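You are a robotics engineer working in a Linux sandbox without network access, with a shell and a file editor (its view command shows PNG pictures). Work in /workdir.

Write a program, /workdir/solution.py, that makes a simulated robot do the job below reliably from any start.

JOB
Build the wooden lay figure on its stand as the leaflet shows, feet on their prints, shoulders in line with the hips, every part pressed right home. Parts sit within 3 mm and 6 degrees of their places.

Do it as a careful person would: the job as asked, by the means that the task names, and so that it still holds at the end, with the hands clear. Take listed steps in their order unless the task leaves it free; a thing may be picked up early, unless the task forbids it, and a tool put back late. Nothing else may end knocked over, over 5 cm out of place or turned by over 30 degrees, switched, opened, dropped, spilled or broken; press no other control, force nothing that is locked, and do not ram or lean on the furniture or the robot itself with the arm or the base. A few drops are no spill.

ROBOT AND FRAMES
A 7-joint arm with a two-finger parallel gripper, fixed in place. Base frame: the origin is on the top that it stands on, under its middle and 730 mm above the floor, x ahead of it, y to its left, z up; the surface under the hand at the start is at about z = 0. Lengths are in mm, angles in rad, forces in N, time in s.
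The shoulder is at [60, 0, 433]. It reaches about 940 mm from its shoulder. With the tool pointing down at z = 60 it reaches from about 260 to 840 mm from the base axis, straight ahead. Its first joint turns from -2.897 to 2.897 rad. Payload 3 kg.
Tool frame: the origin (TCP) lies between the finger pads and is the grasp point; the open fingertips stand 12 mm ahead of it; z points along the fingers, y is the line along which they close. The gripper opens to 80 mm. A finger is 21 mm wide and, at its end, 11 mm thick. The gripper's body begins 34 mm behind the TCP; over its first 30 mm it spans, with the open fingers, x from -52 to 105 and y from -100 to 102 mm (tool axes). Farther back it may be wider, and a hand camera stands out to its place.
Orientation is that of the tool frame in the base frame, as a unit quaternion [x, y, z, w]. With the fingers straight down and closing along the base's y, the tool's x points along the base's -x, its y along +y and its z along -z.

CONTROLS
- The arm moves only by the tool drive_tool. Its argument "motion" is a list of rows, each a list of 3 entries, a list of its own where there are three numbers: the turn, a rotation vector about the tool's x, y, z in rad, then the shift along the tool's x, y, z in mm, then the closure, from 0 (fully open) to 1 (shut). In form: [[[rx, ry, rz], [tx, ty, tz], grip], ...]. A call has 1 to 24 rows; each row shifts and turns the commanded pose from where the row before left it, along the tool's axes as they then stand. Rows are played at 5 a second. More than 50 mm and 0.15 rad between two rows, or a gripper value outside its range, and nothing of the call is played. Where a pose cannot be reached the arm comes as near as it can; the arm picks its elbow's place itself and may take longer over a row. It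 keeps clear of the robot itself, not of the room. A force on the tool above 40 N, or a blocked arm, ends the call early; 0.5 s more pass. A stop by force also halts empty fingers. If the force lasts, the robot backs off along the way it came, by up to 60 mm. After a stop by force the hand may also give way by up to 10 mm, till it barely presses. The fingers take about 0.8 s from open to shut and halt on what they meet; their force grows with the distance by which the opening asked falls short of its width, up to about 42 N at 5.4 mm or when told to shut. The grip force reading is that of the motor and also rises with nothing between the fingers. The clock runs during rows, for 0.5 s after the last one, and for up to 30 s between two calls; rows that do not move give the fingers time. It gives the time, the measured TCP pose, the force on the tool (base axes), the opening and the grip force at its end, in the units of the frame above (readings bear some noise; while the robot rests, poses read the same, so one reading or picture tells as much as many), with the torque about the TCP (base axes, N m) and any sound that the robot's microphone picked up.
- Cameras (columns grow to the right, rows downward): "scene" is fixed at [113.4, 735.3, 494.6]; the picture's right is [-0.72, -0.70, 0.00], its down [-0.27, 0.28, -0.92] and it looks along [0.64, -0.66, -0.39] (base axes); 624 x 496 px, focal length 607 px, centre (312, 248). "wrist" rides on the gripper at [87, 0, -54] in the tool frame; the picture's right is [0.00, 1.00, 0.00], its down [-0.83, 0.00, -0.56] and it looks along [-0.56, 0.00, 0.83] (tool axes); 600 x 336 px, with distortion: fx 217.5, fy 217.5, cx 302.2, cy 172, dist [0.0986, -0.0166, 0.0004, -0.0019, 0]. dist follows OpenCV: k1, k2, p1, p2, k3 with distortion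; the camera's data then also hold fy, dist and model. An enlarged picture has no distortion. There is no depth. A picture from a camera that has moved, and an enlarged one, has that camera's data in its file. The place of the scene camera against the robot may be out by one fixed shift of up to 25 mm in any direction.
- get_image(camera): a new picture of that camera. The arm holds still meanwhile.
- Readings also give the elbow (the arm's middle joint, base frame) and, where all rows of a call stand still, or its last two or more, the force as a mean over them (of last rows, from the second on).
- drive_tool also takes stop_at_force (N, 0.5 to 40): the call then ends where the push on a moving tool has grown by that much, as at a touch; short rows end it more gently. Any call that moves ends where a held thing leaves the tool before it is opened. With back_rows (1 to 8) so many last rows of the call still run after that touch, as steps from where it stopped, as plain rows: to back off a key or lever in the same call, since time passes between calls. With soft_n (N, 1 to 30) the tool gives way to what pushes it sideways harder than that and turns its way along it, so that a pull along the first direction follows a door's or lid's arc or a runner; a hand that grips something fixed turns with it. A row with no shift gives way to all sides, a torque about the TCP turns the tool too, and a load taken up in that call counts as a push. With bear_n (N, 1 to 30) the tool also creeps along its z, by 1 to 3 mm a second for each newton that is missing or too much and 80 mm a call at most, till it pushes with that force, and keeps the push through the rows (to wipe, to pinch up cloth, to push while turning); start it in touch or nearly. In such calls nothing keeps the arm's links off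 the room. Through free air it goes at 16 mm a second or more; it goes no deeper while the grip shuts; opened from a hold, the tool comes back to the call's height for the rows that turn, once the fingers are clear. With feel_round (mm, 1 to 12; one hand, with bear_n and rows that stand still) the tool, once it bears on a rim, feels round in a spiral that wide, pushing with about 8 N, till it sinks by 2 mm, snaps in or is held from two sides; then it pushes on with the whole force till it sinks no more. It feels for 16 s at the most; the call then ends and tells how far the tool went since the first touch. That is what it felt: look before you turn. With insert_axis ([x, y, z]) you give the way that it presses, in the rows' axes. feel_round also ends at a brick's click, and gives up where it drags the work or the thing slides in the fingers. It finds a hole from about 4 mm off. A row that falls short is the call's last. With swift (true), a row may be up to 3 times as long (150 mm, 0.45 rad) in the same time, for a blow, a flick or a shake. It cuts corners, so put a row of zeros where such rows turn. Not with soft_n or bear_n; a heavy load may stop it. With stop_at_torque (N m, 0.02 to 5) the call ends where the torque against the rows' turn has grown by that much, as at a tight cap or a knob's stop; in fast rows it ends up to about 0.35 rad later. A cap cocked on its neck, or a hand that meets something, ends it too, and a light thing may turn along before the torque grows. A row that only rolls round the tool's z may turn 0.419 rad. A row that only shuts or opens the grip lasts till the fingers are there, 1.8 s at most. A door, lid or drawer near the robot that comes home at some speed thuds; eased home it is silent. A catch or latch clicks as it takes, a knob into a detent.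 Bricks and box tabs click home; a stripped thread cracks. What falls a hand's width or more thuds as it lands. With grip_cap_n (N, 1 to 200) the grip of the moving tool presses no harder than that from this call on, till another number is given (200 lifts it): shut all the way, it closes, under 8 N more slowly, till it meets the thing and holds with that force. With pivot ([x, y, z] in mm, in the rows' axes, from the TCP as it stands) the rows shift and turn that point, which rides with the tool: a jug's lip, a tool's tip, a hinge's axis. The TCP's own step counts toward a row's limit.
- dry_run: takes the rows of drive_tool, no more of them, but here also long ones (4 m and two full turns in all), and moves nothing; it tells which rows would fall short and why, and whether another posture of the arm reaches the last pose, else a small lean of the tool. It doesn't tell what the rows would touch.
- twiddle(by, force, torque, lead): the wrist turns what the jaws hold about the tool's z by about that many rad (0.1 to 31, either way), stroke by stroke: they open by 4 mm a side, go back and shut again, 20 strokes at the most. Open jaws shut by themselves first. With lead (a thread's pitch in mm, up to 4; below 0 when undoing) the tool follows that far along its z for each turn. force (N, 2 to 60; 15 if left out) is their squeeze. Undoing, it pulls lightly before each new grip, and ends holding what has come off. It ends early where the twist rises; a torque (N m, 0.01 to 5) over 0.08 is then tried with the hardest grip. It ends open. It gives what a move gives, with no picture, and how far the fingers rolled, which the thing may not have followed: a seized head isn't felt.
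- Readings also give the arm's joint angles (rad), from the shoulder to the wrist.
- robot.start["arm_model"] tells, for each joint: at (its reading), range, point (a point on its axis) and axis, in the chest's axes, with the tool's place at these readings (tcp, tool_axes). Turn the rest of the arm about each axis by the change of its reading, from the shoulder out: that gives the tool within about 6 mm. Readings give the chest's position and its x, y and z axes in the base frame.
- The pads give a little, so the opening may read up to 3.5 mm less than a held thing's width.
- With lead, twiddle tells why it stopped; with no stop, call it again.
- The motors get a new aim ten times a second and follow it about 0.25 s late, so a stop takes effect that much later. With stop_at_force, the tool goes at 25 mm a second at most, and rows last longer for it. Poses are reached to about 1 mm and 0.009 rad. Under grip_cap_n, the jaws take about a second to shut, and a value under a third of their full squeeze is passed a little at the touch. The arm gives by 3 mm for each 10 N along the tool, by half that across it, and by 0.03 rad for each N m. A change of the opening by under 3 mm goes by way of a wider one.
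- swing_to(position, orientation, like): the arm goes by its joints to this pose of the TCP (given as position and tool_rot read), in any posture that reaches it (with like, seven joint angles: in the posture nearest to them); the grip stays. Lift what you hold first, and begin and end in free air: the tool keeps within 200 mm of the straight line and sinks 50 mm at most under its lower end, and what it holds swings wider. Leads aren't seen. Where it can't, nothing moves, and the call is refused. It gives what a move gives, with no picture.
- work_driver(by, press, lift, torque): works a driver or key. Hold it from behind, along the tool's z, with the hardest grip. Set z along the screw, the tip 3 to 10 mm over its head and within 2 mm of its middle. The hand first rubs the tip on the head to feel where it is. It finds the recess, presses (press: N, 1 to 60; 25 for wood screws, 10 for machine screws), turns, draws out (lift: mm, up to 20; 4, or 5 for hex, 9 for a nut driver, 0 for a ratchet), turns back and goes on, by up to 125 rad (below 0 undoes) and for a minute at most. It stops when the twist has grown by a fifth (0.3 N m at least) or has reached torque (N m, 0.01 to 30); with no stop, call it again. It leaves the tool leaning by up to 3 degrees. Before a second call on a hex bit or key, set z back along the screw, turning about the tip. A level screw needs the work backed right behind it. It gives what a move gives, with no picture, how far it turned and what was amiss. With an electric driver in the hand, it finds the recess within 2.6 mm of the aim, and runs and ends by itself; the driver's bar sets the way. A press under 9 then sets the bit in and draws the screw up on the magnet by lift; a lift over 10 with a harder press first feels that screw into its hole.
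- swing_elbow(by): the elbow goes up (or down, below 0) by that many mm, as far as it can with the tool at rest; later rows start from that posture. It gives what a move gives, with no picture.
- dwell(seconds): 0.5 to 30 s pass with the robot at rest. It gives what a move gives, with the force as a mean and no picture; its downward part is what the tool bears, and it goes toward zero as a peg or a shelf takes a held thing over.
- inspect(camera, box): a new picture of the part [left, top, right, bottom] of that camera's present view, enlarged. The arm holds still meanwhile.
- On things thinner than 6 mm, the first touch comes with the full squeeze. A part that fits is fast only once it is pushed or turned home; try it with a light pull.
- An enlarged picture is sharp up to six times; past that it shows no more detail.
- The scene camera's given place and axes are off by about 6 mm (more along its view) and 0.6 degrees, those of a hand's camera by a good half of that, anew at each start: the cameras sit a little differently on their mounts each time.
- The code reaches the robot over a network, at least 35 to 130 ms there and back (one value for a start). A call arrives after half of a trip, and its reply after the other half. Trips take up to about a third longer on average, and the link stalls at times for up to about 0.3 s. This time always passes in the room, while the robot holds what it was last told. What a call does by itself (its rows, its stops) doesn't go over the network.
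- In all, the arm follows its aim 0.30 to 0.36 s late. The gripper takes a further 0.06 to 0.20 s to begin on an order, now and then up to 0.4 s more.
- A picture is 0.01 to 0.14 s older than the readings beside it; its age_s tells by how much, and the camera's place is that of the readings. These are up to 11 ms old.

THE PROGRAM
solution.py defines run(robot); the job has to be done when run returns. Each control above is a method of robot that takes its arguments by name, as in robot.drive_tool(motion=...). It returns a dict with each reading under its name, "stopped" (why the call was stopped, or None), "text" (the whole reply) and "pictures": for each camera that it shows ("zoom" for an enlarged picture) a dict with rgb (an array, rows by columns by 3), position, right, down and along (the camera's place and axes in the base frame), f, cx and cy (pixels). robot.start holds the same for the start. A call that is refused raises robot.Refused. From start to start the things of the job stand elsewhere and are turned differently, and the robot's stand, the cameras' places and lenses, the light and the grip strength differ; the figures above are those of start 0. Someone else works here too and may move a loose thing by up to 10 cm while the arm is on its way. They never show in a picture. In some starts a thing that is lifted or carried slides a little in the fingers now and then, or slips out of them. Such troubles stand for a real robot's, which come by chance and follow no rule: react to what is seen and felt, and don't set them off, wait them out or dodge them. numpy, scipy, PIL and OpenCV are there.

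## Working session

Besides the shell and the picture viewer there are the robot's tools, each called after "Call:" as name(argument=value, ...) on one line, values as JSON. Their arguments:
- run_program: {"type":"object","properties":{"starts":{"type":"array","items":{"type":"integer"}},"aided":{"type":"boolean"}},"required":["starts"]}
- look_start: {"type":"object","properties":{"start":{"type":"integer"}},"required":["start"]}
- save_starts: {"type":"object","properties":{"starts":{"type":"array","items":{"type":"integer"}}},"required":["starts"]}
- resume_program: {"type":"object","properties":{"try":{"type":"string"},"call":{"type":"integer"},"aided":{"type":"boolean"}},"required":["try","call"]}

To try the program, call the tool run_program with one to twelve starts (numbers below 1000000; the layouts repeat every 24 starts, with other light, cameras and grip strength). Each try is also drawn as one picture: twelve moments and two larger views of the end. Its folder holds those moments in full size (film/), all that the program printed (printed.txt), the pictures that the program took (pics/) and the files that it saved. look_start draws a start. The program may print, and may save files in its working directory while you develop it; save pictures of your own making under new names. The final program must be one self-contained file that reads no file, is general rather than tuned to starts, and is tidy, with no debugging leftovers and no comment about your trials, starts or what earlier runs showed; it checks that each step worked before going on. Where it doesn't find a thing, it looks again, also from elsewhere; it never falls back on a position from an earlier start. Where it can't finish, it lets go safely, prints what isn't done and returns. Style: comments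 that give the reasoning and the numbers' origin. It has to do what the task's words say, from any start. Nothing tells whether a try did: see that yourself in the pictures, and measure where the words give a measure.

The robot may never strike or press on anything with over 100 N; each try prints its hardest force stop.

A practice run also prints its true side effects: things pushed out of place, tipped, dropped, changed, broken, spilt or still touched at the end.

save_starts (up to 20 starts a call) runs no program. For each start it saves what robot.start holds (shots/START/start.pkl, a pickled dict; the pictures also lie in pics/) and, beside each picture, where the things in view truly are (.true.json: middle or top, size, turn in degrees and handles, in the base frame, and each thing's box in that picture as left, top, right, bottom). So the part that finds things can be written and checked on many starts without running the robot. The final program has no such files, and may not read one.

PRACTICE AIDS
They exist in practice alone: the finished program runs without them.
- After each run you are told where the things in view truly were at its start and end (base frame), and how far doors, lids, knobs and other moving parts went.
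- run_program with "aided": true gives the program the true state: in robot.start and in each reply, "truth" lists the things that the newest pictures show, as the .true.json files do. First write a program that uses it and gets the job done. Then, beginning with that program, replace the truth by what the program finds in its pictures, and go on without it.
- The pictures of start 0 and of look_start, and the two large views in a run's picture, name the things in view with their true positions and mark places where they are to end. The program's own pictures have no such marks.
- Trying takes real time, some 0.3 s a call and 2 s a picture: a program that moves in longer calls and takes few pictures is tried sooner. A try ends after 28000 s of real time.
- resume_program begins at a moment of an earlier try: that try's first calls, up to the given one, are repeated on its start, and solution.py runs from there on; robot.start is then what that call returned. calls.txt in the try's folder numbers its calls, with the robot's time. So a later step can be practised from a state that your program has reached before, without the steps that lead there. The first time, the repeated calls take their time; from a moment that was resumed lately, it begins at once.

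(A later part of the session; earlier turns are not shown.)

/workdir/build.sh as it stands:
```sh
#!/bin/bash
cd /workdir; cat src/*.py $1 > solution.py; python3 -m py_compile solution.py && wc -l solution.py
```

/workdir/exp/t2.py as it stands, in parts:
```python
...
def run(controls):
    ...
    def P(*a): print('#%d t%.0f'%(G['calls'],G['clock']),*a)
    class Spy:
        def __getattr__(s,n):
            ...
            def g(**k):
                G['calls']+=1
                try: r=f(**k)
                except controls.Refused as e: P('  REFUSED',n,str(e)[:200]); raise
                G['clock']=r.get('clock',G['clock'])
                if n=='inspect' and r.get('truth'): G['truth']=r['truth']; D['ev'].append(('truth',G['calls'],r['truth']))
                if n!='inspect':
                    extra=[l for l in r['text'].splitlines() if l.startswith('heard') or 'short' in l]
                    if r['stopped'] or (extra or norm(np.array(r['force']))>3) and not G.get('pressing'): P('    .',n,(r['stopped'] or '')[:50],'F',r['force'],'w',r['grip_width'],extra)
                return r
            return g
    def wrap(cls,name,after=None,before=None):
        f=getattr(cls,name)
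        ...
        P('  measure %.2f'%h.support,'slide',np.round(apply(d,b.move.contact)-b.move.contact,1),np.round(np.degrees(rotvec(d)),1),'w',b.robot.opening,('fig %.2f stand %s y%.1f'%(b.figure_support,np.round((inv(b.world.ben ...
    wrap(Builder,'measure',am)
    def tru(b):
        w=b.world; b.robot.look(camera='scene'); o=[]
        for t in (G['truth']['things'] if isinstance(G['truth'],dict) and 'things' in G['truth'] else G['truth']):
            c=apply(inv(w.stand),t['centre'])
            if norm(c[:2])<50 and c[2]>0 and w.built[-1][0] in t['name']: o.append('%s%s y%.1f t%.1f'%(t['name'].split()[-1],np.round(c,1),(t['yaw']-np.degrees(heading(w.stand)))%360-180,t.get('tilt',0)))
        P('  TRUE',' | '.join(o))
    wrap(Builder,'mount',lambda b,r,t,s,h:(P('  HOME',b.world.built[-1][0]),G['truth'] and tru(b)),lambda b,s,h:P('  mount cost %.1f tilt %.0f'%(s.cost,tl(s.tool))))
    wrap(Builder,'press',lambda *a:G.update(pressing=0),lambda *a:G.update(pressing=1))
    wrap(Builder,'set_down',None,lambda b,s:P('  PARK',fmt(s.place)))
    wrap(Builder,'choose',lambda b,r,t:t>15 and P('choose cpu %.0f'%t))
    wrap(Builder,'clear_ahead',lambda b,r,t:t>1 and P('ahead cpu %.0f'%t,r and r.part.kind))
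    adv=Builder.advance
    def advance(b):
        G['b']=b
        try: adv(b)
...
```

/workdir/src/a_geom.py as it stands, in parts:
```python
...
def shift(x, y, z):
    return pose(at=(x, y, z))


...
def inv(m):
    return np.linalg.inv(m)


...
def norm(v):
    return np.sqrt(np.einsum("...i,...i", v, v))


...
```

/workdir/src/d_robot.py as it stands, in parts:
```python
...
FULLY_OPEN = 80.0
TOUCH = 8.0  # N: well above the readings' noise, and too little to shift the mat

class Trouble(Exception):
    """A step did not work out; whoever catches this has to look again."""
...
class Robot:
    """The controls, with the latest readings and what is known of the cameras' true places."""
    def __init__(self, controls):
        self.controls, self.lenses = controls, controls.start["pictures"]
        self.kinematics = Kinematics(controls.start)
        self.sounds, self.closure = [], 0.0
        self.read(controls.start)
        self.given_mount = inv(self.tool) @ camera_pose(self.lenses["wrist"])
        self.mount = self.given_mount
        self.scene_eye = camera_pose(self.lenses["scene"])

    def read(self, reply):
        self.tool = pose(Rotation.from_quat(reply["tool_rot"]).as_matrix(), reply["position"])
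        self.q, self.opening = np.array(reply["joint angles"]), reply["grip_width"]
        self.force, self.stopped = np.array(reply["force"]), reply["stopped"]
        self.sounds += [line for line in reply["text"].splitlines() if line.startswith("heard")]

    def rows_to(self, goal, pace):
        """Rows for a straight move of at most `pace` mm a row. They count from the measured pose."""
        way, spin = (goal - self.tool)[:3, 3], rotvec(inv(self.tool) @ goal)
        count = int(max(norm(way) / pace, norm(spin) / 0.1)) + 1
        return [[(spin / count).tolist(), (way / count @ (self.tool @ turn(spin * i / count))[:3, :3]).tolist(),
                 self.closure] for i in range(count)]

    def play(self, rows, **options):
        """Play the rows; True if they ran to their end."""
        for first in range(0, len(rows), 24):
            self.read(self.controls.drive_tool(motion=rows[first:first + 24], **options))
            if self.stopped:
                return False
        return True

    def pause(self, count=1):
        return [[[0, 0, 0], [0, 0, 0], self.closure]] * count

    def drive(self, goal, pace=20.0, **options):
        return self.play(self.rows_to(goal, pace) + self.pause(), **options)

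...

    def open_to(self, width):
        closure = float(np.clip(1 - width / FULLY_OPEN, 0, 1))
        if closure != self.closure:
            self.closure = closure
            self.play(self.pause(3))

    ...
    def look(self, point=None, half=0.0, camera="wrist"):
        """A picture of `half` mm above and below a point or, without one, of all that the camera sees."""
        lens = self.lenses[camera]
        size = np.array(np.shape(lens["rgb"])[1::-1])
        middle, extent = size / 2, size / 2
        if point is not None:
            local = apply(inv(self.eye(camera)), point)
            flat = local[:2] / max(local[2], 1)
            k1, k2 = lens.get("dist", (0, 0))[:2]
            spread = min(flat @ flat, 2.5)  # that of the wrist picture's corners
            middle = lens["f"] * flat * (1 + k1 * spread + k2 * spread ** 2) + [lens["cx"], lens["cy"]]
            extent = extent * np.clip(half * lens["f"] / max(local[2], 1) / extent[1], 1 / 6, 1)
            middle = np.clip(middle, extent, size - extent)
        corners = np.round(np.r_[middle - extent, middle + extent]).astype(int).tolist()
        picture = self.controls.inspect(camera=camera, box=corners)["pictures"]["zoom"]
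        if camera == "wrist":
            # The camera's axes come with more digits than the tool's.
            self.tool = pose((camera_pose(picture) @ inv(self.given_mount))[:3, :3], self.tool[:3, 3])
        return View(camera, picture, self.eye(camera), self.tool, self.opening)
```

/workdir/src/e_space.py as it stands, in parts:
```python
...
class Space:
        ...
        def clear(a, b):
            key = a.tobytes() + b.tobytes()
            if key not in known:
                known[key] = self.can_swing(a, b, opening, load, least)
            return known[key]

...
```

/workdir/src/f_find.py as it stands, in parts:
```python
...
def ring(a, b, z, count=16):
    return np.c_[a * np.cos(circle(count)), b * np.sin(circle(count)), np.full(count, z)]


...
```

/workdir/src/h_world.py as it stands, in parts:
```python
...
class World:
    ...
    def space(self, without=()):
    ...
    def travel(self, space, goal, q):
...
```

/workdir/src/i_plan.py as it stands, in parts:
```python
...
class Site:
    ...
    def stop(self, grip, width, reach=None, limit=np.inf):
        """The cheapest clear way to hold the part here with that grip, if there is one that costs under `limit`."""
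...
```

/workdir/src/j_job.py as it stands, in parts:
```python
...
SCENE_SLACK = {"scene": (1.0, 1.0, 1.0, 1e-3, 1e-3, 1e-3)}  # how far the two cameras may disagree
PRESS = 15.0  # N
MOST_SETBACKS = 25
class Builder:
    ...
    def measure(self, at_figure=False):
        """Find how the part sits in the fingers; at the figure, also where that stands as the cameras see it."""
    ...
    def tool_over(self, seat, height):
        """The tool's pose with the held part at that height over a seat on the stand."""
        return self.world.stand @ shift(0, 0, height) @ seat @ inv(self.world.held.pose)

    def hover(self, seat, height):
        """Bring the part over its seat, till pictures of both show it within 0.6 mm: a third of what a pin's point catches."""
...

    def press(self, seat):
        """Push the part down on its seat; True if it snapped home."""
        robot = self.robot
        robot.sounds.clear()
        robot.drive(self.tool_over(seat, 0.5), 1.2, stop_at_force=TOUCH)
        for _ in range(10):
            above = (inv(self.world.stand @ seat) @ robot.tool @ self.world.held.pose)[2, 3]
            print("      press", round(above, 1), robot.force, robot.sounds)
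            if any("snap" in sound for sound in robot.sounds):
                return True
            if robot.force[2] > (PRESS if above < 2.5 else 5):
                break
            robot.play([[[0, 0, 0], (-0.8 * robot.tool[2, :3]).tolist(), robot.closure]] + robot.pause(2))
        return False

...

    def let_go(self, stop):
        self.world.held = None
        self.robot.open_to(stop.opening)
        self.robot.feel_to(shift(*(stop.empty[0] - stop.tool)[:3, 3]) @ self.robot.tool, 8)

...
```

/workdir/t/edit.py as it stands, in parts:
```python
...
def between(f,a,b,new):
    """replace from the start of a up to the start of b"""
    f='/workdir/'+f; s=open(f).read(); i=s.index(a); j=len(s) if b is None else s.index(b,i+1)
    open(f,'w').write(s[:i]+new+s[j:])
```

View /workdir/v/a.jpg

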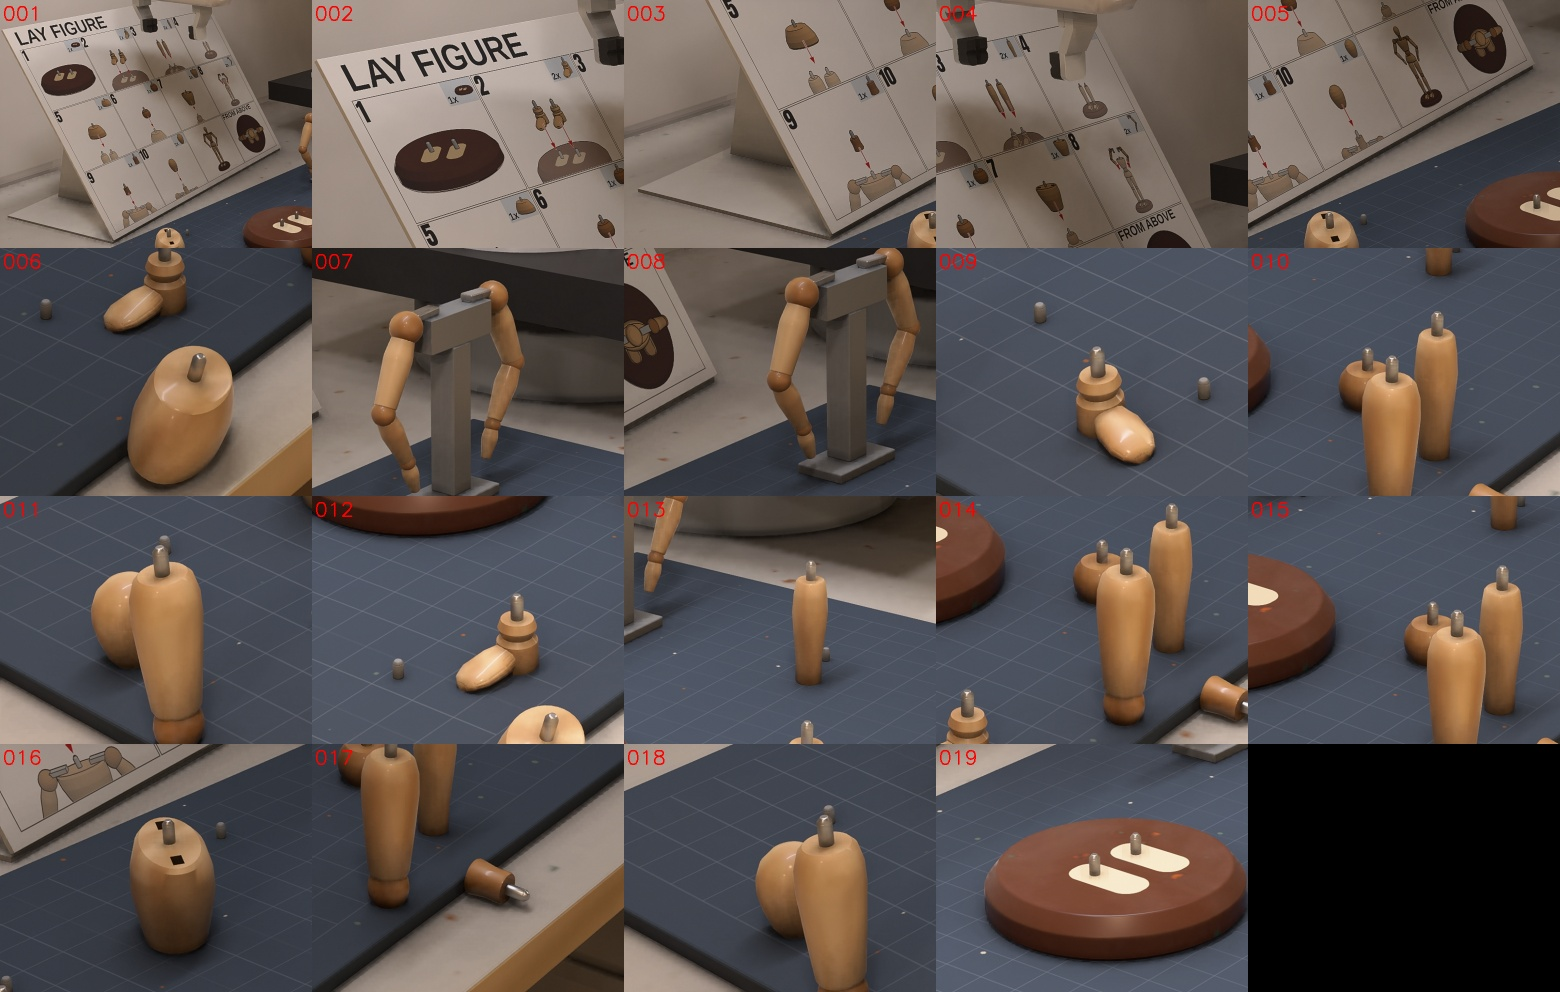

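```bash
cd /workdir && cat > exp/r1.py <<'E'

np.set_printoptions(suppress=True, precision=1, linewidth=170)
def run(c):
    r=Robot.__new__(Robot); r.controls=c; r.sounds=[]; r.closure=1.0
    r.read(c.dwell(seconds=.5)); T0=r.tool.copy()
    def show(tag):
        rep=c.get_image(camera='scene'); T=rep['truth']; t=[t for t in T if 'pelvis' in t['name']][0]
        print(tag,(r.tool-T0)[:3,3],r.force,r.sounds,[l for l in rep['text'].splitlines() if 'heard' in l],t['centre'],t['tilt'],' '.join('%s%d,%d,%d/%d'%(u['name'].split()[-1][:2],u['centre'][0]-630,u['centre'][1]-100,u['foot_top_z'][0],u['tilt']) for u in T if any(k in u['name'] for k in('stand','thigh','shin','foot'))),r.stopped or ''); r.sounds.clear()
    def d(x,y,z): r.play(r.rows_to(shift(x,y,z)@r.tool,1.5)+r.pause(3)); show((x,y,z))
    show('start'); d(0,0,-16); d(0,0,-2)
    for i in range(3): d(0,2,0)
    for i in range(6): d(0,-2,0)
    for i in range(3): d(0,2,0)
    for i in range(3): d(2,0,0)
    for i in range(6): d(-2,0,0)
    for i in range(3): d(2,0,0)
    for i in range(3): d(0,0,-2)
    for i in range(3): d(0,0,2.5)
    r.open_to(50); show('open'); d(0,0,35)
    r.open_to(0); r.drive(shift(0,0,-25)@r.tool,1.2,stop_at_force=3); show('touch')
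    for i in range(3): d(0,0,-1.5)
    d(0,0,20)
    print('\n'*2500)
E
./build.sh exp/r1.py
```

```text
1901 solution.py
```

Call:
resume_program(try="022_start0", call=243, aided=true)

```text
start 0: the program ran to its end; ended at 593 s after 82 calls; force stops 0; side effects: none; picture: runs/024_start0/film.png
truly, at the start (base frame, mm): wooden pelvis middle [754.0, 234.0, 27.0], turned 65.0 degrees; wooden arm middle [402.0, 15.0, 73.0], turned -180.0 degrees; wooden arm middle [478.0, 15.0, 73.0], turned 0.0 degrees; wooden foot middle [758.0, -22.0, 23.0], turned 158.0 degrees; wooden shin middle [678.0, 221.0, 41.0], turned -148.0 degrees; wooden thigh middle [784.0, 130.0, 45.0], turned 125.0 degrees; wooden foot middle [735.0, 92.0, 23.0], turned 71.0 degrees; wooden shin middle [573.0, 302.0, 33.0], turned -60.0 degrees; wooden thigh middle [641.0, 268.0, 45.0], turned 131.0 degrees; waist ball middle [439.0, 60.0, 22.0], turned -40.0 degrees; wooden chest middle [501.0, 203.0, 35.0], turned -27.0 degrees; neck piece middle [392.0, 72.0, 21.0], turned -83.0 degrees; egg-shaped head middle [872.0, 150.0, 25.0], turned 70.0 degrees; figure stand middle [630.0, 100.0, 23.0], turned 180.0 degrees; lay figure work mat middle [630.0, 110.0, 59.0], turned -180.0 degrees; lay figure leaflet middle [559.0, -201.0, 133.0], turned 178.0 degrees
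truly, at the end (base frame, mm): wooden pelvis middle [631.0, 100.0, 187.0], turned 1.0 degrees; wooden arm middle [402.0, 15.0, 73.0], turned -180.0 degrees; wooden arm middle [478.0, 15.0, 73.0], turned 0.0 degrees; wooden foot middle [616.0, 110.0, 43.0], turned 180.0 degrees; wooden shin middle [616.0, 100.0, 81.0], turned 144.0 degrees; wooden thigh middle [645.0, 100.0, 141.0], turned 34.0 degrees; wooden foot middle [645.0, 110.0, 43.0], turned 179.0 degrees; wooden shin middle [645.0, 100.0, 81.0], turned -55.0 degrees; wooden thigh middle [616.0, 100.0, 141.0], turned -134.0 degrees; waist ball middle [439.0, 60.0, 22.0], turned -40.0 degrees; wooden chest middle [501.0, 203.0, 35.0], turned -27.0 degrees; neck piece middle [392.0, 72.0, 21.0], turned -83.0 degrees; egg-shaped head middle [364.0, 225.0, 25.0], turned -74.0 degrees; figure stand middle [631.0, 100.0, 23.0], turned -180.0 degrees; lay figure work mat middle [630.0, 110.0, 59.0], turned -180.0 degrees; lay figure leaflet middle [559.0, -201.0, 133.0], turned 178.0 degrees
```

```bash
cd /workdir; grep -v '^$' runs/024_start0/printed.txt | cut -c1-220
```

```text
start [0. 0. 0.] [-0.4 -0.6  1. ] [] [] [630.0, 100.0, 202.0] 2 fo-14,9,28/0 sh-14,0,48/0 th14,0,104/0 fo15,10,28/0 sh14,0,48/0 th-14,0,104/0 st0,0,8/0 
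(0, 0, -16) [  0.4   0.5 -14.4] [0.2 0.1 2.8] [] [] [630.0, 100.0, 188.0] 2 fo-14,9,28/0 sh-14,0,48/0 th15,0,104/0 fo15,10,28/0 sh15,0,48/0 th-14,0,104/0 st0,0,8/0 
(0, 0, -2) [  1.7   0.8 -14.3] [-1.  -0.6  7.7] [] [] [632.0, 101.0, 188.0] 2 fo-14,10,28/0 sh-14,0,48/1 th16,1,104/1 fo15,10,28/1 sh15,0,48/1 th-13,0,104/1 st0,0,8/0 
(0, 2, 0) [  2.    1.8 -14.4] [-1.4 -0.6  7.9] [] [] [632.0, 102.0, 188.0] 1 fo-14,10,28/0 sh-14,0,48/1 th16,1,104/1 fo15,10,28/1 sh15,1,48/1 th-13,1,104/1 st0,0,8/0 
(0, 2, 0) [  2.2   3.9 -14.1] [-2.5 -1.7  7.3] [] [] [632.0, 104.0, 188.0] 2 fo-14,10,28/1 sh-14,1,48/2 th16,3,105/2 fo15,10,28/2 sh15,1,49/2 th-13,3,104/2 st0,0,8/0 
(0, 2, 0) [  1.7   5.4 -14.3] [-1.2 -4.2  7.7] [] [] [632.0, 105.0, 188.0] 2 fo-14,10,28/1 sh-14,1,48/2 th16,4,104/2 fo15,10,28/2 sh15,2,48/2 th-13,4,104/2 st0,0,8/0 
(0, -2, 0) [  1.8   3.9 -14.3] [-0.8 -2.4  7.7] [] [] [632.0, 104.0, 188.0] 1 fo-14,10,28/1 sh-14,1,48/2 th16,3,105/2 fo15,10,28/2 sh15,1,49/2 th-13,3,104/2 st0,0,8/0 
(0, -2, 0) [  2.    2.6 -14.3] [-0.7 -1.6  7.2] [] [] [632.0, 102.0, 188.0] 1 fo-14,10,28/0 sh-14,1,48/1 th16,2,105/1 fo15,10,28/1 sh15,1,49/1 th-13,2,104/1 st0,0,8/0 
(0, -2, 0) [  1.5   1.2 -14.6] [-1.2  0.6  6.4] [] [] [631.0, 101.0, 188.0] 1 fo-14,10,28/0 sh-14,0,48/1 th16,1,105/1 fo15,10,29/1 sh15,0,49/1 th-13,0,104/1 st0,0,8/0 
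(0, -2, 0) [  1.4  -0.3 -14.6] [-1.1 -0.2  6.2] [] [] [631.0, 99.0, 188.0] 1 fo-14,10,28/0 sh-14,0,48/1 th16,0,105/0 fo15,10,29/1 sh15,0,49/0 th-13,-1,104/1 st0,0,8/0 
(0, -2, 0) [  0.9  -2.1 -14.3] [-0.4  2.6  6.1] [] [] [631.0, 98.0, 188.0] 1 fo-14,10,28/0 sh-14,-1,48/1 th15,-2,105/1 fo15,9,29/1 sh15,-1,49/1 th-14,-2,104/1 st0,0,8/0 
(0, -2, 0) [  1.6  -4.  -14.4] [-0.2  2.2  6.1] [] [] [631.0, 96.0, 188.0] 1 fo-14,9,28/1 sh-14,-1,48/2 th16,-3,105/2 fo15,9,28/2 sh15,-1,49/2 th-13,-3,104/2 st0,0,8/0 
(0, 2, 0) [  1.7  -2.  -14.4] [-1.5  1.6  7.7] [] [] [631.0, 98.0, 188.0] 1 fo-14,9,28/0 sh-14,-1,48/1 th16,-1,105/1 fo15,9,29/1 sh15,-1,49/1 th-13,-1,104/1 st0,0,8/0 
(0, 2, 0) [  1.6  -0.7 -14.6] [-1.3  0.2  7.8] [] [] [631.0, 99.0, 188.0] 1 fo-14,10,28/0 sh-14,0,48/1 th16,0,105/1 fo15,10,29/1 sh15,0,49/1 th-13,0,104/1 st0,0,8/0 
(0, 2, 0) [  1.9   0.4 -14.4] [-2.2  0.5  8.6] [] [] [632.0, 100.0, 188.0] 1 fo-14,10,28/0 sh-14,0,48/1 th16,0,105/1 fo15,10,28/1 sh16,0,49/1 th-13,0,104/1 st0,0,8/0 
(2, 0, 0) [  3.3   0.7 -14.5] [-2.5 -0.8  7.9] [] [] [633.0, 101.0, 188.0] 1 fo-14,10,28/1 sh-13,0,48/1 th17,1,105/1 fo15,10,28/1 sh16,0,48/1 th-12,1,104/1 st0,0,8/0 
(2, 0, 0) [  5.    0.4 -14.3] [-2.9 -0.9  7.1] [] [] [635.0, 100.0, 188.0] 1 fo-14,10,28/1 sh-13,0,48/2 th19,0,104/2 fo16,10,28/2 sh17,0,48/2 th-11,0,104/2 st0,0,8/0 
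(2, 0, 0) [  6.4   0.9 -14.5] [-3.6 -0.6  8.9] [] [] [636.0, 101.0, 188.0] 0 fo-14,10,28/1 sh-12,0,48/2 th20,1,104/2 fo16,10,28/2 sh17,0,48/2 th-10,1,104/3 st0,0,8/0 
(-2, 0, 0) [  4.9   0.8 -14.7] [-2.5 -0.8  6.7] [] [] [635.0, 101.0, 188.0] 1 fo-14,10,28/1 sh-13,0,48/2 th18,1,104/2 fo16,10,28/2 sh17,0,48/2 th-11,1,104/2 st1,0,8/0 
(-2, 0, 0) [  3.5   0.7 -14.7] [-1.8  0.3  4.7] [] [] [633.0, 101.0, 188.0] 1 fo-14,10,28/1 sh-13,0,48/1 th17,1,104/1 fo15,10,28/1 sh16,0,48/1 th-12,1,104/1 st1,0,8/0 
(-2, 0, 0) [  1.4   0.3 -14.8] [-1.2  0.1  6.2] [] [] [631.0, 100.0, 187.0] 1 fo-14,10,28/0 sh-14,0,48/0 th16,0,104/0 fo15,10,28/0 sh15,0,48/0 th-13,0,104/0 st1,0,8/0 
(-2, 0, 0) [ -0.4   0.5 -14.7] [ 0.7 -1.1  6.5] [] [] [629.0, 100.0, 187.0] 1 fo-14,10,28/0 sh-14,0,48/1 th14,0,104/0 fo15,10,28/0 sh15,0,48/0 th-15,0,104/1 st1,0,8/0 
(-2, 0, 0) [ -1.7   0.6 -14.9] [ 2.  -0.4  5.4] [] [] [628.0, 100.0, 187.0] 1 fo-14,10,28/0 sh-15,0,48/1 th13,0,104/1 fo15,10,28/1 sh14,0,48/1 th-16,0,104/1 st1,0,8/0 
(-2, 0, 0) [ -3.4   0.6 -14.6] [ 2.8 -0.2  5.3] [] [] [626.0, 100.0, 188.0] 1 fo-14,10,28/1 sh-15,0,48/2 th12,0,104/2 fo15,10,28/1 sh14,0,48/2 th-17,0,104/2 st1,0,8/0 
(2, 0, 0) [ -2.    0.6 -14.8] [ 1.3 -0.7  5.9] [] [] [628.0, 100.0, 187.0] 1 fo-14,10,28/0 sh-15,0,48/1 th13,0,104/1 fo15,10,28/1 sh14,0,48/1 th-16,0,104/1 st0,0,8/0 
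(2, 0, 0) [ -0.8   0.6 -14.9] [-0.3 -0.4  6. ] [] [] [629.0, 101.0, 187.0] 1 fo-14,10,28/0 sh-14,0,48/0 th14,0,104/0 fo15,10,28/0 sh15,0,48/0 th-15,0,104/0 st0,0,8/0 
(2, 0, 0) [  1.6   0.6 -14.7] [-1.5 -0.7  5.9] [] [] [632.0, 100.0, 187.0] 1 fo-14,10,28/0 sh-14,0,48/1 th16,0,104/0 fo15,10,28/0 sh15,0,48/0 th-13,0,104/1 st0,0,8/0 
(0, 0, -2) [  1.8   0.7 -14.7] [-1.3  0.1  9.2] [] [] [632.0, 101.0, 187.0] 0 fo-14,10,28/0 sh-14,0,48/1 th16,0,104/1 fo15,10,28/1 sh15,0,48/1 th-13,0,104/1 st1,0,8/0 
(0, 0, -2) [  2.6   0.8 -15.2] [-1.5 -1.1 13.1] [] [] [632.0, 101.0, 187.0] 0 fo-14,10,28/0 sh-13,0,48/1 th16,1,104/1 fo15,10,28/1 sh16,0,48/1 th-13,0,104/1 st1,0,8/0 
(0, 0, -2) [  3.4   0.9 -15.1] [-2.1 -0.5 17.6] [] [] [633.0, 101.0, 187.0] 0 fo-14,10,28/0 sh-13,0,48/1 th17,1,104/1 fo16,10,28/1 sh16,0,48/1 th-12,0,104/1 st1,0,8/0 
(0, 0, 2.5) [  2.6   0.3 -15.4] [-1.8 -0.3 12.1] [] [] [633.0, 100.0, 187.0] 0 fo-14,10,28/0 sh-13,0,48/1 th16,0,104/1 fo16,10,28/1 sh16,0,48/1 th-13,0,104/1 st1,0,8/0 
(0, 0, 2.5) [  2.2   0.6 -15.4] [-2.  -0.1  8.1] [] [] [632.0, 101.0, 187.0] 0 fo-14,10,28/0 sh-14,0,48/0 th16,0,104/0 fo16,10,28/0 sh16,0,48/0 th-13,0,104/1 st1,0,8/0 
(0, 0, 2.5) [  1.3   1.  -15. ] [-0.8  0.   4.9] [] [] [631.0, 101.0, 187.0] 0 fo-14,10,28/0 sh-14,0,48/0 th16,0,104/0 fo15,10,28/0 sh15,0,48/0 th-14,0,104/0 st1,0,8/0 
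open [  1.2   0.9 -15. ] [ 0.  -0.1 -0.1] [] [] [631.0, 100.0, 187.0] 0 fo-14,10,28/0 sh-14,0,48/0 th15,0,104/0 fo15,10,28/0 sh15,0,48/0 th-14,0,104/0 st1,0,8/0 
(0, 0, 35) [ 0.   0.6 19.3] [-0.5 -0.4  0. ] [] [] [631.0, 100.0, 187.0] 0 fo-14,10,28/0 sh-14,0,48/0 th15,0,104/0 fo15,10,28/0 sh15,0,48/0 th-14,0,104/0 st1,0,8/0 
touch [ 0.4  0.6 19.2] [0.  0.5 0.8] [] [] [631.0, 100.0, 187.0] 0 fo-14,10,28/0 sh-14,0,48/0 th16,0,104/0 fo15,10,28/0 sh15,0,48/0 th-14,0,104/0 st1,0,8/0 stopped in row 3: the force on the tool changed by as much as wa
(0, 0, -1.5) [-0.1 -0.3 19.2] [0.  0.3 3. ] [] [] [631.0, 100.0, 187.0] 0 fo-14,10,28/0 sh-14,0,48/0 th15,0,104/0 fo15,10,28/0 sh15,0,48/0 th-14,0,104/0 st1,0,8/0 
(0, 0, -1.5) [ 0.3  0.3 18.9] [ 0.1 -0.1  6.2] [] [] [631.0, 101.0, 187.0] 0 fo-14,10,28/0 sh-14,0,48/0 th15,1,104/0 fo15,10,28/0 sh15,0,48/0 th-14,0,104/0 st1,0,8/0 
(0, 0, -1.5) [ 1.3  0.6 19.1] [-1.2  0.3  9.2] [] [] [632.0, 101.0, 187.0] 0 fo-14,10,28/0 sh-14,0,48/0 th16,1,104/1 fo16,10,28/0 sh16,0,48/0 th-13,0,104/1 st1,0,8/0 
(0, 0, 20) [ 0.   0.3 34.5] [ 0.3  0.6 -0.1] [] [] [631.0, 100.0, 187.0] 0 fo-14,10,28/0 sh-14,0,48/0 th15,0,104/0 fo15,10,28/0 sh15,0,48/0 th-14,0,104/0 st1,0,8/0 
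```

```bash
cd /workdir && ./py - <<'E'
from t.edit import *
f='src/j_job.py'
between(f,"    def press(","    def let_go(",'''    def height_over(self, seat):
        return (inv(self.world.stand @ seat) @ self.robot.tool @ self.world.held.pose)[2, 3]

    def press(self, seat, aside):
        """Push the part down on its seat; True if it went home.

        A joint snaps as it latches and pops as it comes loose, and may latch again when it is pushed.
        """
        robot, before = self.robot, self.robot.latched
        robot.drive(shift(*aside) @ self.tool_over(seat, -1), 1.2, stop_at_force=5)
        for _ in range(10):
            above = self.height_over(seat)
            loosened = robot.latched < before + (self.world.held.kind != "pelvis")
            wanted = 4 if above > 2.5 else FIRM * (2 if loosened else 1)
            print("      press", round(above, 1), robot.force, robot.latched - before)
            if robot.force[2] > wanted:
                break
            robot.bear(wanted + 1)
        home = robot.latched > before and above < 2.5 or above < 1.5
        robot.bear(1.5)
        return home

    def mount(self, stop, home):
        world, robot, kind = self.world, self.robot, self.world.held.kind
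        seat = inv(world.stand) @ stop.place
        world.travel(world.space(), *stop.laden)
        self.measure()
        for aside in np.r_[np.zeros((2, 3)), ring(1.6, 1.6, 0, 5)]:
            self.hover(seat, stop.lift)
            if self.press(seat, aside):
                break
            robot.drive(self.tool_over(seat, stop.lift), 2)
        else:
            world.shunned.append(stop.tool)
            raise Trouble(f"the {kind} didn't go home")
        world.built.append((kind, home))
        self.let_go(stop)

''')
sub(f,"PRESS = 15.0  # N","FIRM = 6.0  # N: twice what latches a joint")
f='src/d_robot.py'
sub(f,"self.sounds, self.closure = [], 0.0","self.closure, self.latched = 0.0, 0  # the latter counts the joints' snaps, less their pops")
sub(f,'''        self.sounds += [line for line in reply["text"].splitlines() if line.startswith("heard")]
''','''        self.listen(reply)

    def listen(self, reply):
        sounds = " ".join(line for line in reply["text"].splitlines() if line.startswith("heard"))
        self.latched += sounds.count("snap") - sounds.count("pop")
''')
sub(f,'''        picture = self.controls.inspect(camera=camera, box=corners)["pictures"]["zoom"]
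''','''        reply = self.controls.inspect(camera=camera, box=corners)
        self.listen(reply)
        picture = reply["pictures"]["zoom"]
''')
sub(f,"    def open_to(",'''    def bear(self, push):
        """One step toward a downward push of that many N, giving way to what pushes from the side."""
        way = GIVE * self.force * [0.4, 0.4, 1] - [0, 0, GIVE * push]
        self.drive(shift(*np.maximum(way, -2.2)) @ self.tool, 1.2)

    def open_to(''')
sub(f,"TOUCH = 8.0","GIVE = 0.35  # mm for each N, of the arm and the figure together\nTOUCH = 8.0")
f='exp/t2.py'
sub(f,"""                if n!='inspect':
                    extra=[l for l in r['text'].splitlines() if l.startswith('heard') or 'short' in l]
                    if r['stopped'] or (extra or norm(np.array(r['force']))>3) and not G.get('pressing'):""","""                extra=[l for l in r['text'].splitlines() if l.startswith('heard') or 'short' in l]
                if n=='inspect':
                    if extra: P('    . inspect',extra)
                else:
                    if r['stopped'] or extra or norm(np.array(r['force']))>3 and not G.get('pressing'):""")
sub(f,"P('  HOME',b.world.built[-1][0])","P('  HOME',b.world.built[-1][0],len(b.world.built),'latched',b.robot.latched)")
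E
./build.sh exp/t2.py
```

```text
1972 solution.py
```

Call:
run_program(starts=[21,9,19,0], aided=true)

```text
start 21: the program ran to its end; ended at 801 s after 495 calls; force stops 0; side effects: fig head is still touched; picture: runs/025_start21/film.png
truly, at the start (base frame, mm): wooden pelvis middle [531.0, -432.0, 27.0], turned 140.0 degrees; wooden arm middle [260.0, -238.0, 73.0], turned 135.0 degrees; wooden arm middle [313.0, -292.0, 73.0], turned -45.0 degrees; wooden foot middle [520.0, -246.0, 23.0], turned 59.0 degrees; wooden shin middle [603.0, -362.0, 41.0], turned -154.0 degrees; wooden thigh middle [605.0, -305.0, 45.0], turned 146.0 degrees; wooden foot middle [584.0, -603.0, 23.0], turned 171.0 degrees; wooden shin middle [355.0, -414.0, 41.0], turned 66.0 degrees; wooden thigh middle [317.0, -362.0, 45.0], turned -65.0 degrees; waist ball middle [407.0, -266.0, 22.0], turned -49.0 degrees; wooden chest middle [658.0, -441.0, 35.0], turned 104.0 degrees; neck piece middle [328.0, -254.0, 21.0], turned -79.0 degrees; egg-shaped head middle [591.0, -249.0, 25.0], turned -126.0 degrees; figure stand middle [481.0, -339.0, 23.0], turned 135.0 degrees; lay figure work mat middle [488.0, -332.0, 59.0], turned 135.0 degrees; lay figure leaflet middle [214.0, -509.0, 133.0], turned 141.0 degrees
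truly, at the end (base frame, mm): wooden pelvis middle [482.0, -340.0, 199.0], turned 139.0 degrees; wooden arm middle [454.0, -315.0, 224.0], turned 139.0 degrees; wooden arm middle [511.0, -365.0, 225.0], turned -41.0 degrees; wooden foot middle [478.0, -323.0, 43.0], turned 135.0 degrees; wooden shin middle [471.0, -329.0, 81.0], turned 15.0 degrees; wooden thigh middle [471.0, -329.0, 141.0], turned 114.0 degrees; wooden foot middle [498.0, -343.0, 43.0], turned 135.0 degrees; wooden shin middle [492.0, -350.0, 81.0], turned -154.0 degrees; wooden thigh middle [492.0, -350.0, 141.0], turned 36.0 degrees; waist ball middle [482.0, -340.0, 221.0], turned -155.0 degrees; wooden chest middle [482.0, -340.0, 252.0], turned 139.0 degrees; neck piece middle [482.0, -339.0, 282.0], turned -178.0 degrees; egg-shaped head middle [481.0, -339.0, 306.0], turned 114.0 degrees; figure stand middle [481.0, -340.0, 23.0], turned 135.0 degrees; lay figure work mat middle [488.0, -332.0, 59.0], turned 135.0 degrees; lay figure leaflet middle [214.0, -509.0, 133.0], turned 141.0 degrees

start 9: the program ran to its end; ended at 840 s after 481 calls; force stops 0; side effects: fig neck is still touched; picture: runs/025_start9/film.png
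truly, at the start (base frame, mm): wooden pelvis middle [650.0, 396.0, 23.0], turned 16.0 degrees; wooden arm middle [252.0, 115.0, 73.0], turned -180.0 degrees; wooden arm middle [328.0, 115.0, 73.0], turned 0.0 degrees; wooden foot middle [740.0, 298.0, 23.0], turned 166.0 degrees; wooden shin middle [460.0, 347.0, 41.0], turned -12.0 degrees; wooden thigh middle [783.0, 240.0, 45.0], turned -179.0 degrees; wooden foot middle [595.0, 334.0, 23.0], turned 79.0 degrees; wooden shin middle [285.0, 238.0, 41.0], turned 34.0 degrees; wooden thigh middle [523.0, 366.0, 45.0], turned -71.0 degrees; waist ball middle [436.0, 296.0, 22.0], turned -130.0 degrees; wooden chest middle [634.0, 149.0, 35.0], turned 58.0 degrees; neck piece middle [483.0, 395.0, 7.0], turned -1.0 degrees; egg-shaped head middle [761.0, 185.0, 25.0], turned 19.0 degrees; lay figure leaflet middle [429.0, -109.0, 133.0], turned -170.0 degrees; figure stand middle [480.0, 200.0, 23.0], turned 180.0 degrees; lay figure work mat middle [480.0, 210.0, 59.0], turned -180.0 degrees
truly, at the end (base frame, mm): wooden pelvis middle [479.0, 200.0, 187.0], turned -179.0 degrees; wooden arm middle [441.0, 200.0, 213.0], turned -180.0 degrees; wooden arm middle [517.0, 201.0, 213.0], turned 0.0 degrees; wooden foot middle [494.0, 210.0, 43.0], turned -180.0 degrees; wooden shin middle [465.0, 200.0, 81.0], turned 164.0 degrees; wooden thigh middle [465.0, 200.0, 141.0], turned 13.0 degrees; wooden foot middle [465.0, 210.0, 43.0], turned -180.0 degrees; wooden shin middle [494.0, 200.0, 81.0], turned 1.0 degrees; wooden thigh middle [494.0, 200.0, 141.0], turned 69.0 degrees; waist ball middle [479.0, 200.0, 210.0], turned 98.0 degrees; wooden chest middle [479.0, 200.0, 241.0], turned 0.0 degrees; neck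 piece middle [479.0, 201.0, 287.0], turned -158.0 degrees; egg-shaped head middle [761.0, 185.0, 25.0], turned 20.0 degrees; figure stand middle [479.0, 200.0, 23.0], turned -179.0 degrees; lay figure work mat middle [480.0, 210.0, 59.0], turned -180.0 degrees; lay figure leaflet middle [429.0, -109.0, 133.0], turned -170.0 degrees

start 19: the program ran to its end; ended at 349 s after 149 calls; force stops 0; side effects: none; picture: runs/025_start19/film.png
truly, at the start (base frame, mm): wooden pelvis middle [680.0, -8.0, 27.0], turned -69.0 degrees; wooden arm middle [402.0, 15.0, 73.0], turned -180.0 degrees; wooden arm middle [478.0, 15.0, 73.0], turned 0.0 degrees; wooden foot middle [824.0, 297.0, 19.0], turned -158.0 degrees; wooden shin middle [777.0, 267.0, 41.0], turned -143.0 degrees; wooden thigh middle [819.0, 75.0, 45.0], turned 143.0 degrees; wooden foot middle [580.0, 199.0, 23.0], turned 38.0 degrees; wooden shin middle [579.0, 249.0, 41.0], turned -26.0 degrees; wooden thigh middle [890.0, 72.0, 45.0], turned 49.0 degrees; waist ball middle [280.0, 228.0, 14.0], turned -91.0 degrees; wooden chest middle [739.0, 193.0, 35.0], turned 163.0 degrees; neck piece middle [378.0, 243.0, 21.0], turned 105.0 degrees; egg-shaped head middle [515.0, -38.0, 25.0], turned 65.0 degrees; lay figure leaflet middle [615.0, -197.0, 133.0], turned 175.0 degrees; figure stand middle [630.0, 100.0, 23.0], turned 180.0 degrees; lay figure work mat middle [630.0, 110.0, 59.0], turned -180.0 degrees
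truly, at the end (base frame, mm): wooden pelvis middle [680.0, -8.0, 27.0], turned -68.0 degrees; wooden arm middle [402.0, 15.0, 73.0], turned -180.0 degrees; wooden arm middle [478.0, 15.0, 73.0], turned 0.0 degrees; wooden foot middle [889.0, 194.0, 16.0], turned -146.0 degrees; wooden shin middle [777.0, 267.0, 41.0], turned -143.0 degrees; wooden thigh middle [819.0, 75.0, 45.0], turned 144.0 degrees; wooden foot middle [616.0, 110.0, 43.0], turned 180.0 degrees; wooden shin middle [579.0, 249.0, 41.0], turned -26.0 degrees; wooden thigh middle [890.0, 72.0, 45.0], turned 49.0 degrees; waist ball middle [280.0, 228.0, 14.0], turned -91.0 degrees; wooden chest middle [739.0, 193.0, 35.0], turned 163.0 degrees; neck piece middle [378.0, 243.0, 21.0], turned 105.0 degrees; egg-shaped head middle [515.0, -38.0, 25.0], turned 65.0 degrees; lay figure work mat middle [630.0, 110.0, 59.0], turned -180.0 degrees; figure stand middle [630.0, 100.0, 23.0], turned 180.0 degrees

start 0: the program ran to its end; ended at 828 s after 489 calls; force stops 0; side effects: fig head is still touched; picture: runs/025_start0/film.png
truly, at the start (base frame, mm): wooden pelvis middle [754.0, 234.0, 27.0], turned 65.0 degrees; wooden arm middle [402.0, 15.0, 73.0], turned -180.0 degrees; wooden arm middle [478.0, 15.0, 73.0], turned 0.0 degrees; wooden foot middle [758.0, -22.0, 23.0], turned 158.0 degrees; wooden shin middle [678.0, 221.0, 41.0], turned -148.0 degrees; wooden thigh middle [784.0, 130.0, 45.0], turned 125.0 degrees; wooden foot middle [735.0, 92.0, 23.0], turned 71.0 degrees; wooden shin middle [573.0, 302.0, 33.0], turned -60.0 degrees; wooden thigh middle [641.0, 268.0, 45.0], turned 131.0 degrees; waist ball middle [439.0, 60.0, 22.0], turned -40.0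 degrees; wooden chest middle [501.0, 203.0, 35.0], turned -27.0 degrees; neck piece middle [392.0, 72.0, 21.0], turned -83.0 degrees; egg-shaped head middle [872.0, 150.0, 25.0], turned 70.0 degrees; figure stand middle [630.0, 100.0, 23.0], turned 180.0 degrees; lay figure work mat middle [630.0, 110.0, 59.0], turned -180.0 degrees; lay figure leaflet middle [559.0, -201.0, 133.0], turned 178.0 degrees
truly, at the end (base frame, mm): wooden pelvis middle [629.0, 103.0, 199.0], turned 77.0 degrees; wooden arm middle [622.0, 65.0, 224.0], turned -102.0 degrees; wooden arm middle [638.0, 139.0, 226.0], turned 78.0 degrees; wooden foot middle [616.0, 110.0, 43.0], turned 179.0 degrees; wooden shin middle [616.0, 100.0, 81.0], turned -50.0 degrees; wooden thigh middle [645.0, 100.0, 141.0], turned -86.0 degrees; wooden foot middle [645.0, 110.0, 43.0], turned -180.0 degrees; wooden shin middle [645.0, 100.0, 81.0], turned -174.0 degrees; wooden thigh middle [616.0, 100.0, 141.0], turned 10.0 degrees; waist ball middle [630.0, 102.0, 222.0], turned -54.0 degrees; wooden chest middle [630.0, 101.0, 253.0], turned 78.0 degrees; neck piece middle [630.0, 100.0, 283.0], turned -62.0 degrees; egg-shaped head middle [631.0, 100.0, 307.0], turned -93.0 degrees; figure stand middle [630.0, 100.0, 23.0], turned 180.0 degrees; lay figure work mat middle [630.0, 110.0, 59.0], turned -180.0 degrees; lay figure leaflet middle [559.0, -201.0, 133.0], turned 178.0 degrees
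```

```bash
cd /workdir; grep -v '^$' runs/025_start21/printed.txt | cut -c1-170 | sed -n '/FETCH pelvis/,$p' | grep -v "measure.*w [0-9.]* $\|refit\|lifted" | head -90
```

```text
#236 t432 FETCH pelvis [ 531. -432.   28.] cost 1.0 w33 c3,5 t12>12 skew 0 to [ 481. -340.  168.]
#247 t450   mount cost 0.1 tilt 13
#254 t457   measure 0.78 slide [ 0.  -0.   3.1] [-2.5  0.3  1.1] w 30.6 fig 0.59 stand [ 0.4  0.2 -0.3] y-0.1
      press 0.3 [0.2 0.1 2.1] 0
      press 0.2 [-1.   0.4  6.9] 0
#264 t473   HOME pelvis 7 latched 6
#265 t473   TRUE pelvis[ -0.2   0.1 158.7] y0.1 t0.0
#265 t473 FETCH waist [ 407. -267.   22.] cost 1.5 w26 c0,7 t1>0 skew 0 to [ 481. -339.  196.]
#278 t499   mount cost 0.5 tilt 0
#285 t507   measure 0.83 slide [-0.1 -0.   1.3] [2.6 0.5 0.1] w 24.1 fig 0.53 stand [ 0.6 -0.5 -0.4] y-0.2
#291 t517     . drive_tool  F [-0.1, 0.6, 2.2] w 24.1 ['heard: snap']
      press 0.1 [-0.1  0.6  2.2] 1
      press -0.0 [0.7 1.1 4.2] 1
      press -0.0 [-0.4  0.6  6.2] 1
#296 t524   HOME waist 8 latched 7
#297 t524   TRUE ball[  0.3   0.  181.9] y67.1 t0.0
#297 t524 FETCH chest [ 658. -441.   36.] cost 0.2 w34 c0,2 t0>0 skew 0 to [ 481. -340.  213.]
#314 t549   mount cost 0.0 tilt 0
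#320 t554   measure 0.78 slide [-0.7 -0.   0.5] [-0.2  0.2  0.4] w 31.0 fig 0.71 stand [ 0.7 -0.1 -0.4] y-0.2
#326 t564     . drive_tool stopped in row 14: the force on the tool changed b F [0.6, -0.7, 1.2] w 31.0 ['heard: snap']
      press 0.5 [ 0.6 -0.7  1.2] 1
      press 0.4 [0.1 0.5 4.6] 1
      press 0.2 [-1.1  0.3  6.7] 1
#331 t572   HOME chest 9 latched 8
#332 t572   TRUE chest[  0.2  -0.3 212.8] y0.1 t0.0
#332 t572 FETCH arm [ 260. -238.   73.] cost 1.3 w18 c6,2 t22>23 skew 0 to [ 468. -327.  257.]
#345 t600   mount cost 0.1 tilt 24
#351 t605   measure 0.69 slide [ 0.1 -0.  -0.6] [ 0.4 -0.7  0.4] w 16.1 fig 0.62 stand [ 0.7 -0.2 -0.1] y-0.2
#356 t614     . drive_tool stopped in row 19: the force on the tool changed b F [-0.4, 0.1, 1.8] w 16.1 []
      press 0.5 [-0.4  0.1  1.8] 0
      press 0.3 [-1.2  1.2  5. ] 0
      press -0.1 [-1.7  2.1 10.1] 0
      press -0.1 [-1.8  2.2 10.1] 0
      press -0.6 [-2.3  3.4 13.8] 0
#363 t626   HOME arm 10 latched 8
#364 t626   TRUE arm[-38.    1.  184.5] y0.2 t2.0
#364 t626 FETCH arm [ 314. -292.   73.] cost 0.4 w15 c0,2 t9>7 skew 0 to [ 494. -352.  257.]
#379 t649   mount cost 0.0 tilt 8
#387 t657   measure 0.64 slide [-0.7 -0.2  0.3] [ 0.3 -0.5 -2. ] w 16.2 fig 0.67 stand [ 0.7  0.1 -0.1] y0.0
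#393 t666     . drive_tool stopped in row 9: the force on the tool changed by F [0.8, -0.2, 1.0] w 16.2 []
      press 14.3 [ 0.8 -0.2  1. ] 0
      press 14.3 [ 1.8 -0.6  4.5] 0
#399 t671   measure 0.68 slide [-1.8 -0.4  0.7] [ 0.5 -5.2 -1.3] w 16.2 fig 0.63 stand [ 0.8 -0.   0.1] y0.1
#402 t672   measure 0.64 slide [-1.9 -0.5  0.8] [-0.1 -5.2 -2.4] w 16.2 fig 0.63 stand [ 0.5 -0.   0. ] y0.2
      press 0.1 [ 0.4  0.4 -0.7] 0
      press -0.5 [0.8 0.6 3.3] 0
      press -1.3 [ 0.  -0.7  6.2] 0
      press -1.8 [ 0.3 -2.3  8.9] 0
      press -2.6 [ 1.1 -2.  10.5] 0
      press -2.8 [ 1.3 -2.2 11.2] 0
      press -3.1 [ 1.1 -1.6 12.1] 0
#412 t692   HOME arm 11 latched 8
#413 t692   TRUE arm[-37.8   1.1 184.4] y-0.2 t2.0 | arm[ 38.6  -0.6 184.4] y179.8 t2.0
#413 t692 FETCH neck [ 329. -255.   22.] cost 2.3 w13 c-3,7 t45>45 skew 0 to [ 481. -339.  258.]
#426 t722   mount cost 0.7 tilt 44
#433 t730   measure 0.76 slide [ 0.5 -0.1  0.4] [-0.8  1.  -1.3] w 13.7 fig 0.65 stand [ 0.6  0.1 -0.1] y-0.3
#434 t734     . drive_tool  F [0.2, 0.8, 0.6] w 13.7 ['heard: snap']
      press 0.1 [0.2 0.8 0.6] 1
      press 0.1 [-0.8 -1.   3.9] 1
      press 0.0 [-0.2  0.6  8. ] 1
#439 t742   HOME neck 12 latched 9
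#440 t742   TRUE piece[  0.3  -0.6 242.5] y43.3 t0.0
#440 t742 FETCH head [ 591. -249.   25.] cost 0.3 w25 c0,2 t21>23 skew 0 to [ 481. -339.  273.]
#453 t763   mount cost 0.1 tilt 23
#460 t771   measure 0.81 slide [-0.8  0.1  1.4] [-0.6  2.6  2.2] w 23.0 fig 0.66 stand [ 1.2  0.1 -0.3] y-0.5
#461 t775     . drive_tool stopped in row 14: the force on the tool changed b F [-0.6, 0.2, -0.4] w 23.0 []
      press 4.1 [-0.6  0.2 -0.4] 0
      press 4.0 [ 0.2 -0.4  2.5] 0
      press 3.9 [-0.6  0.3  5.5] 0
#468 t782 TROUBLE
Setback: the figure isn't where it was.
#471 t784   mount cost 0.1 tilt 21
#477 t788 TROUBLE
Setback: the figure isn't where it was.
#480 t791   mount cost 0.1 tilt 22
#486 t795 TROUBLE
Setback: the figure isn't where it was.
#489 t797   mount cost 0.1 tilt 22
#495 t800 TROUBLE
Setback: the figure isn't where it was.
#495 t800 END built 12 cpu 121
```

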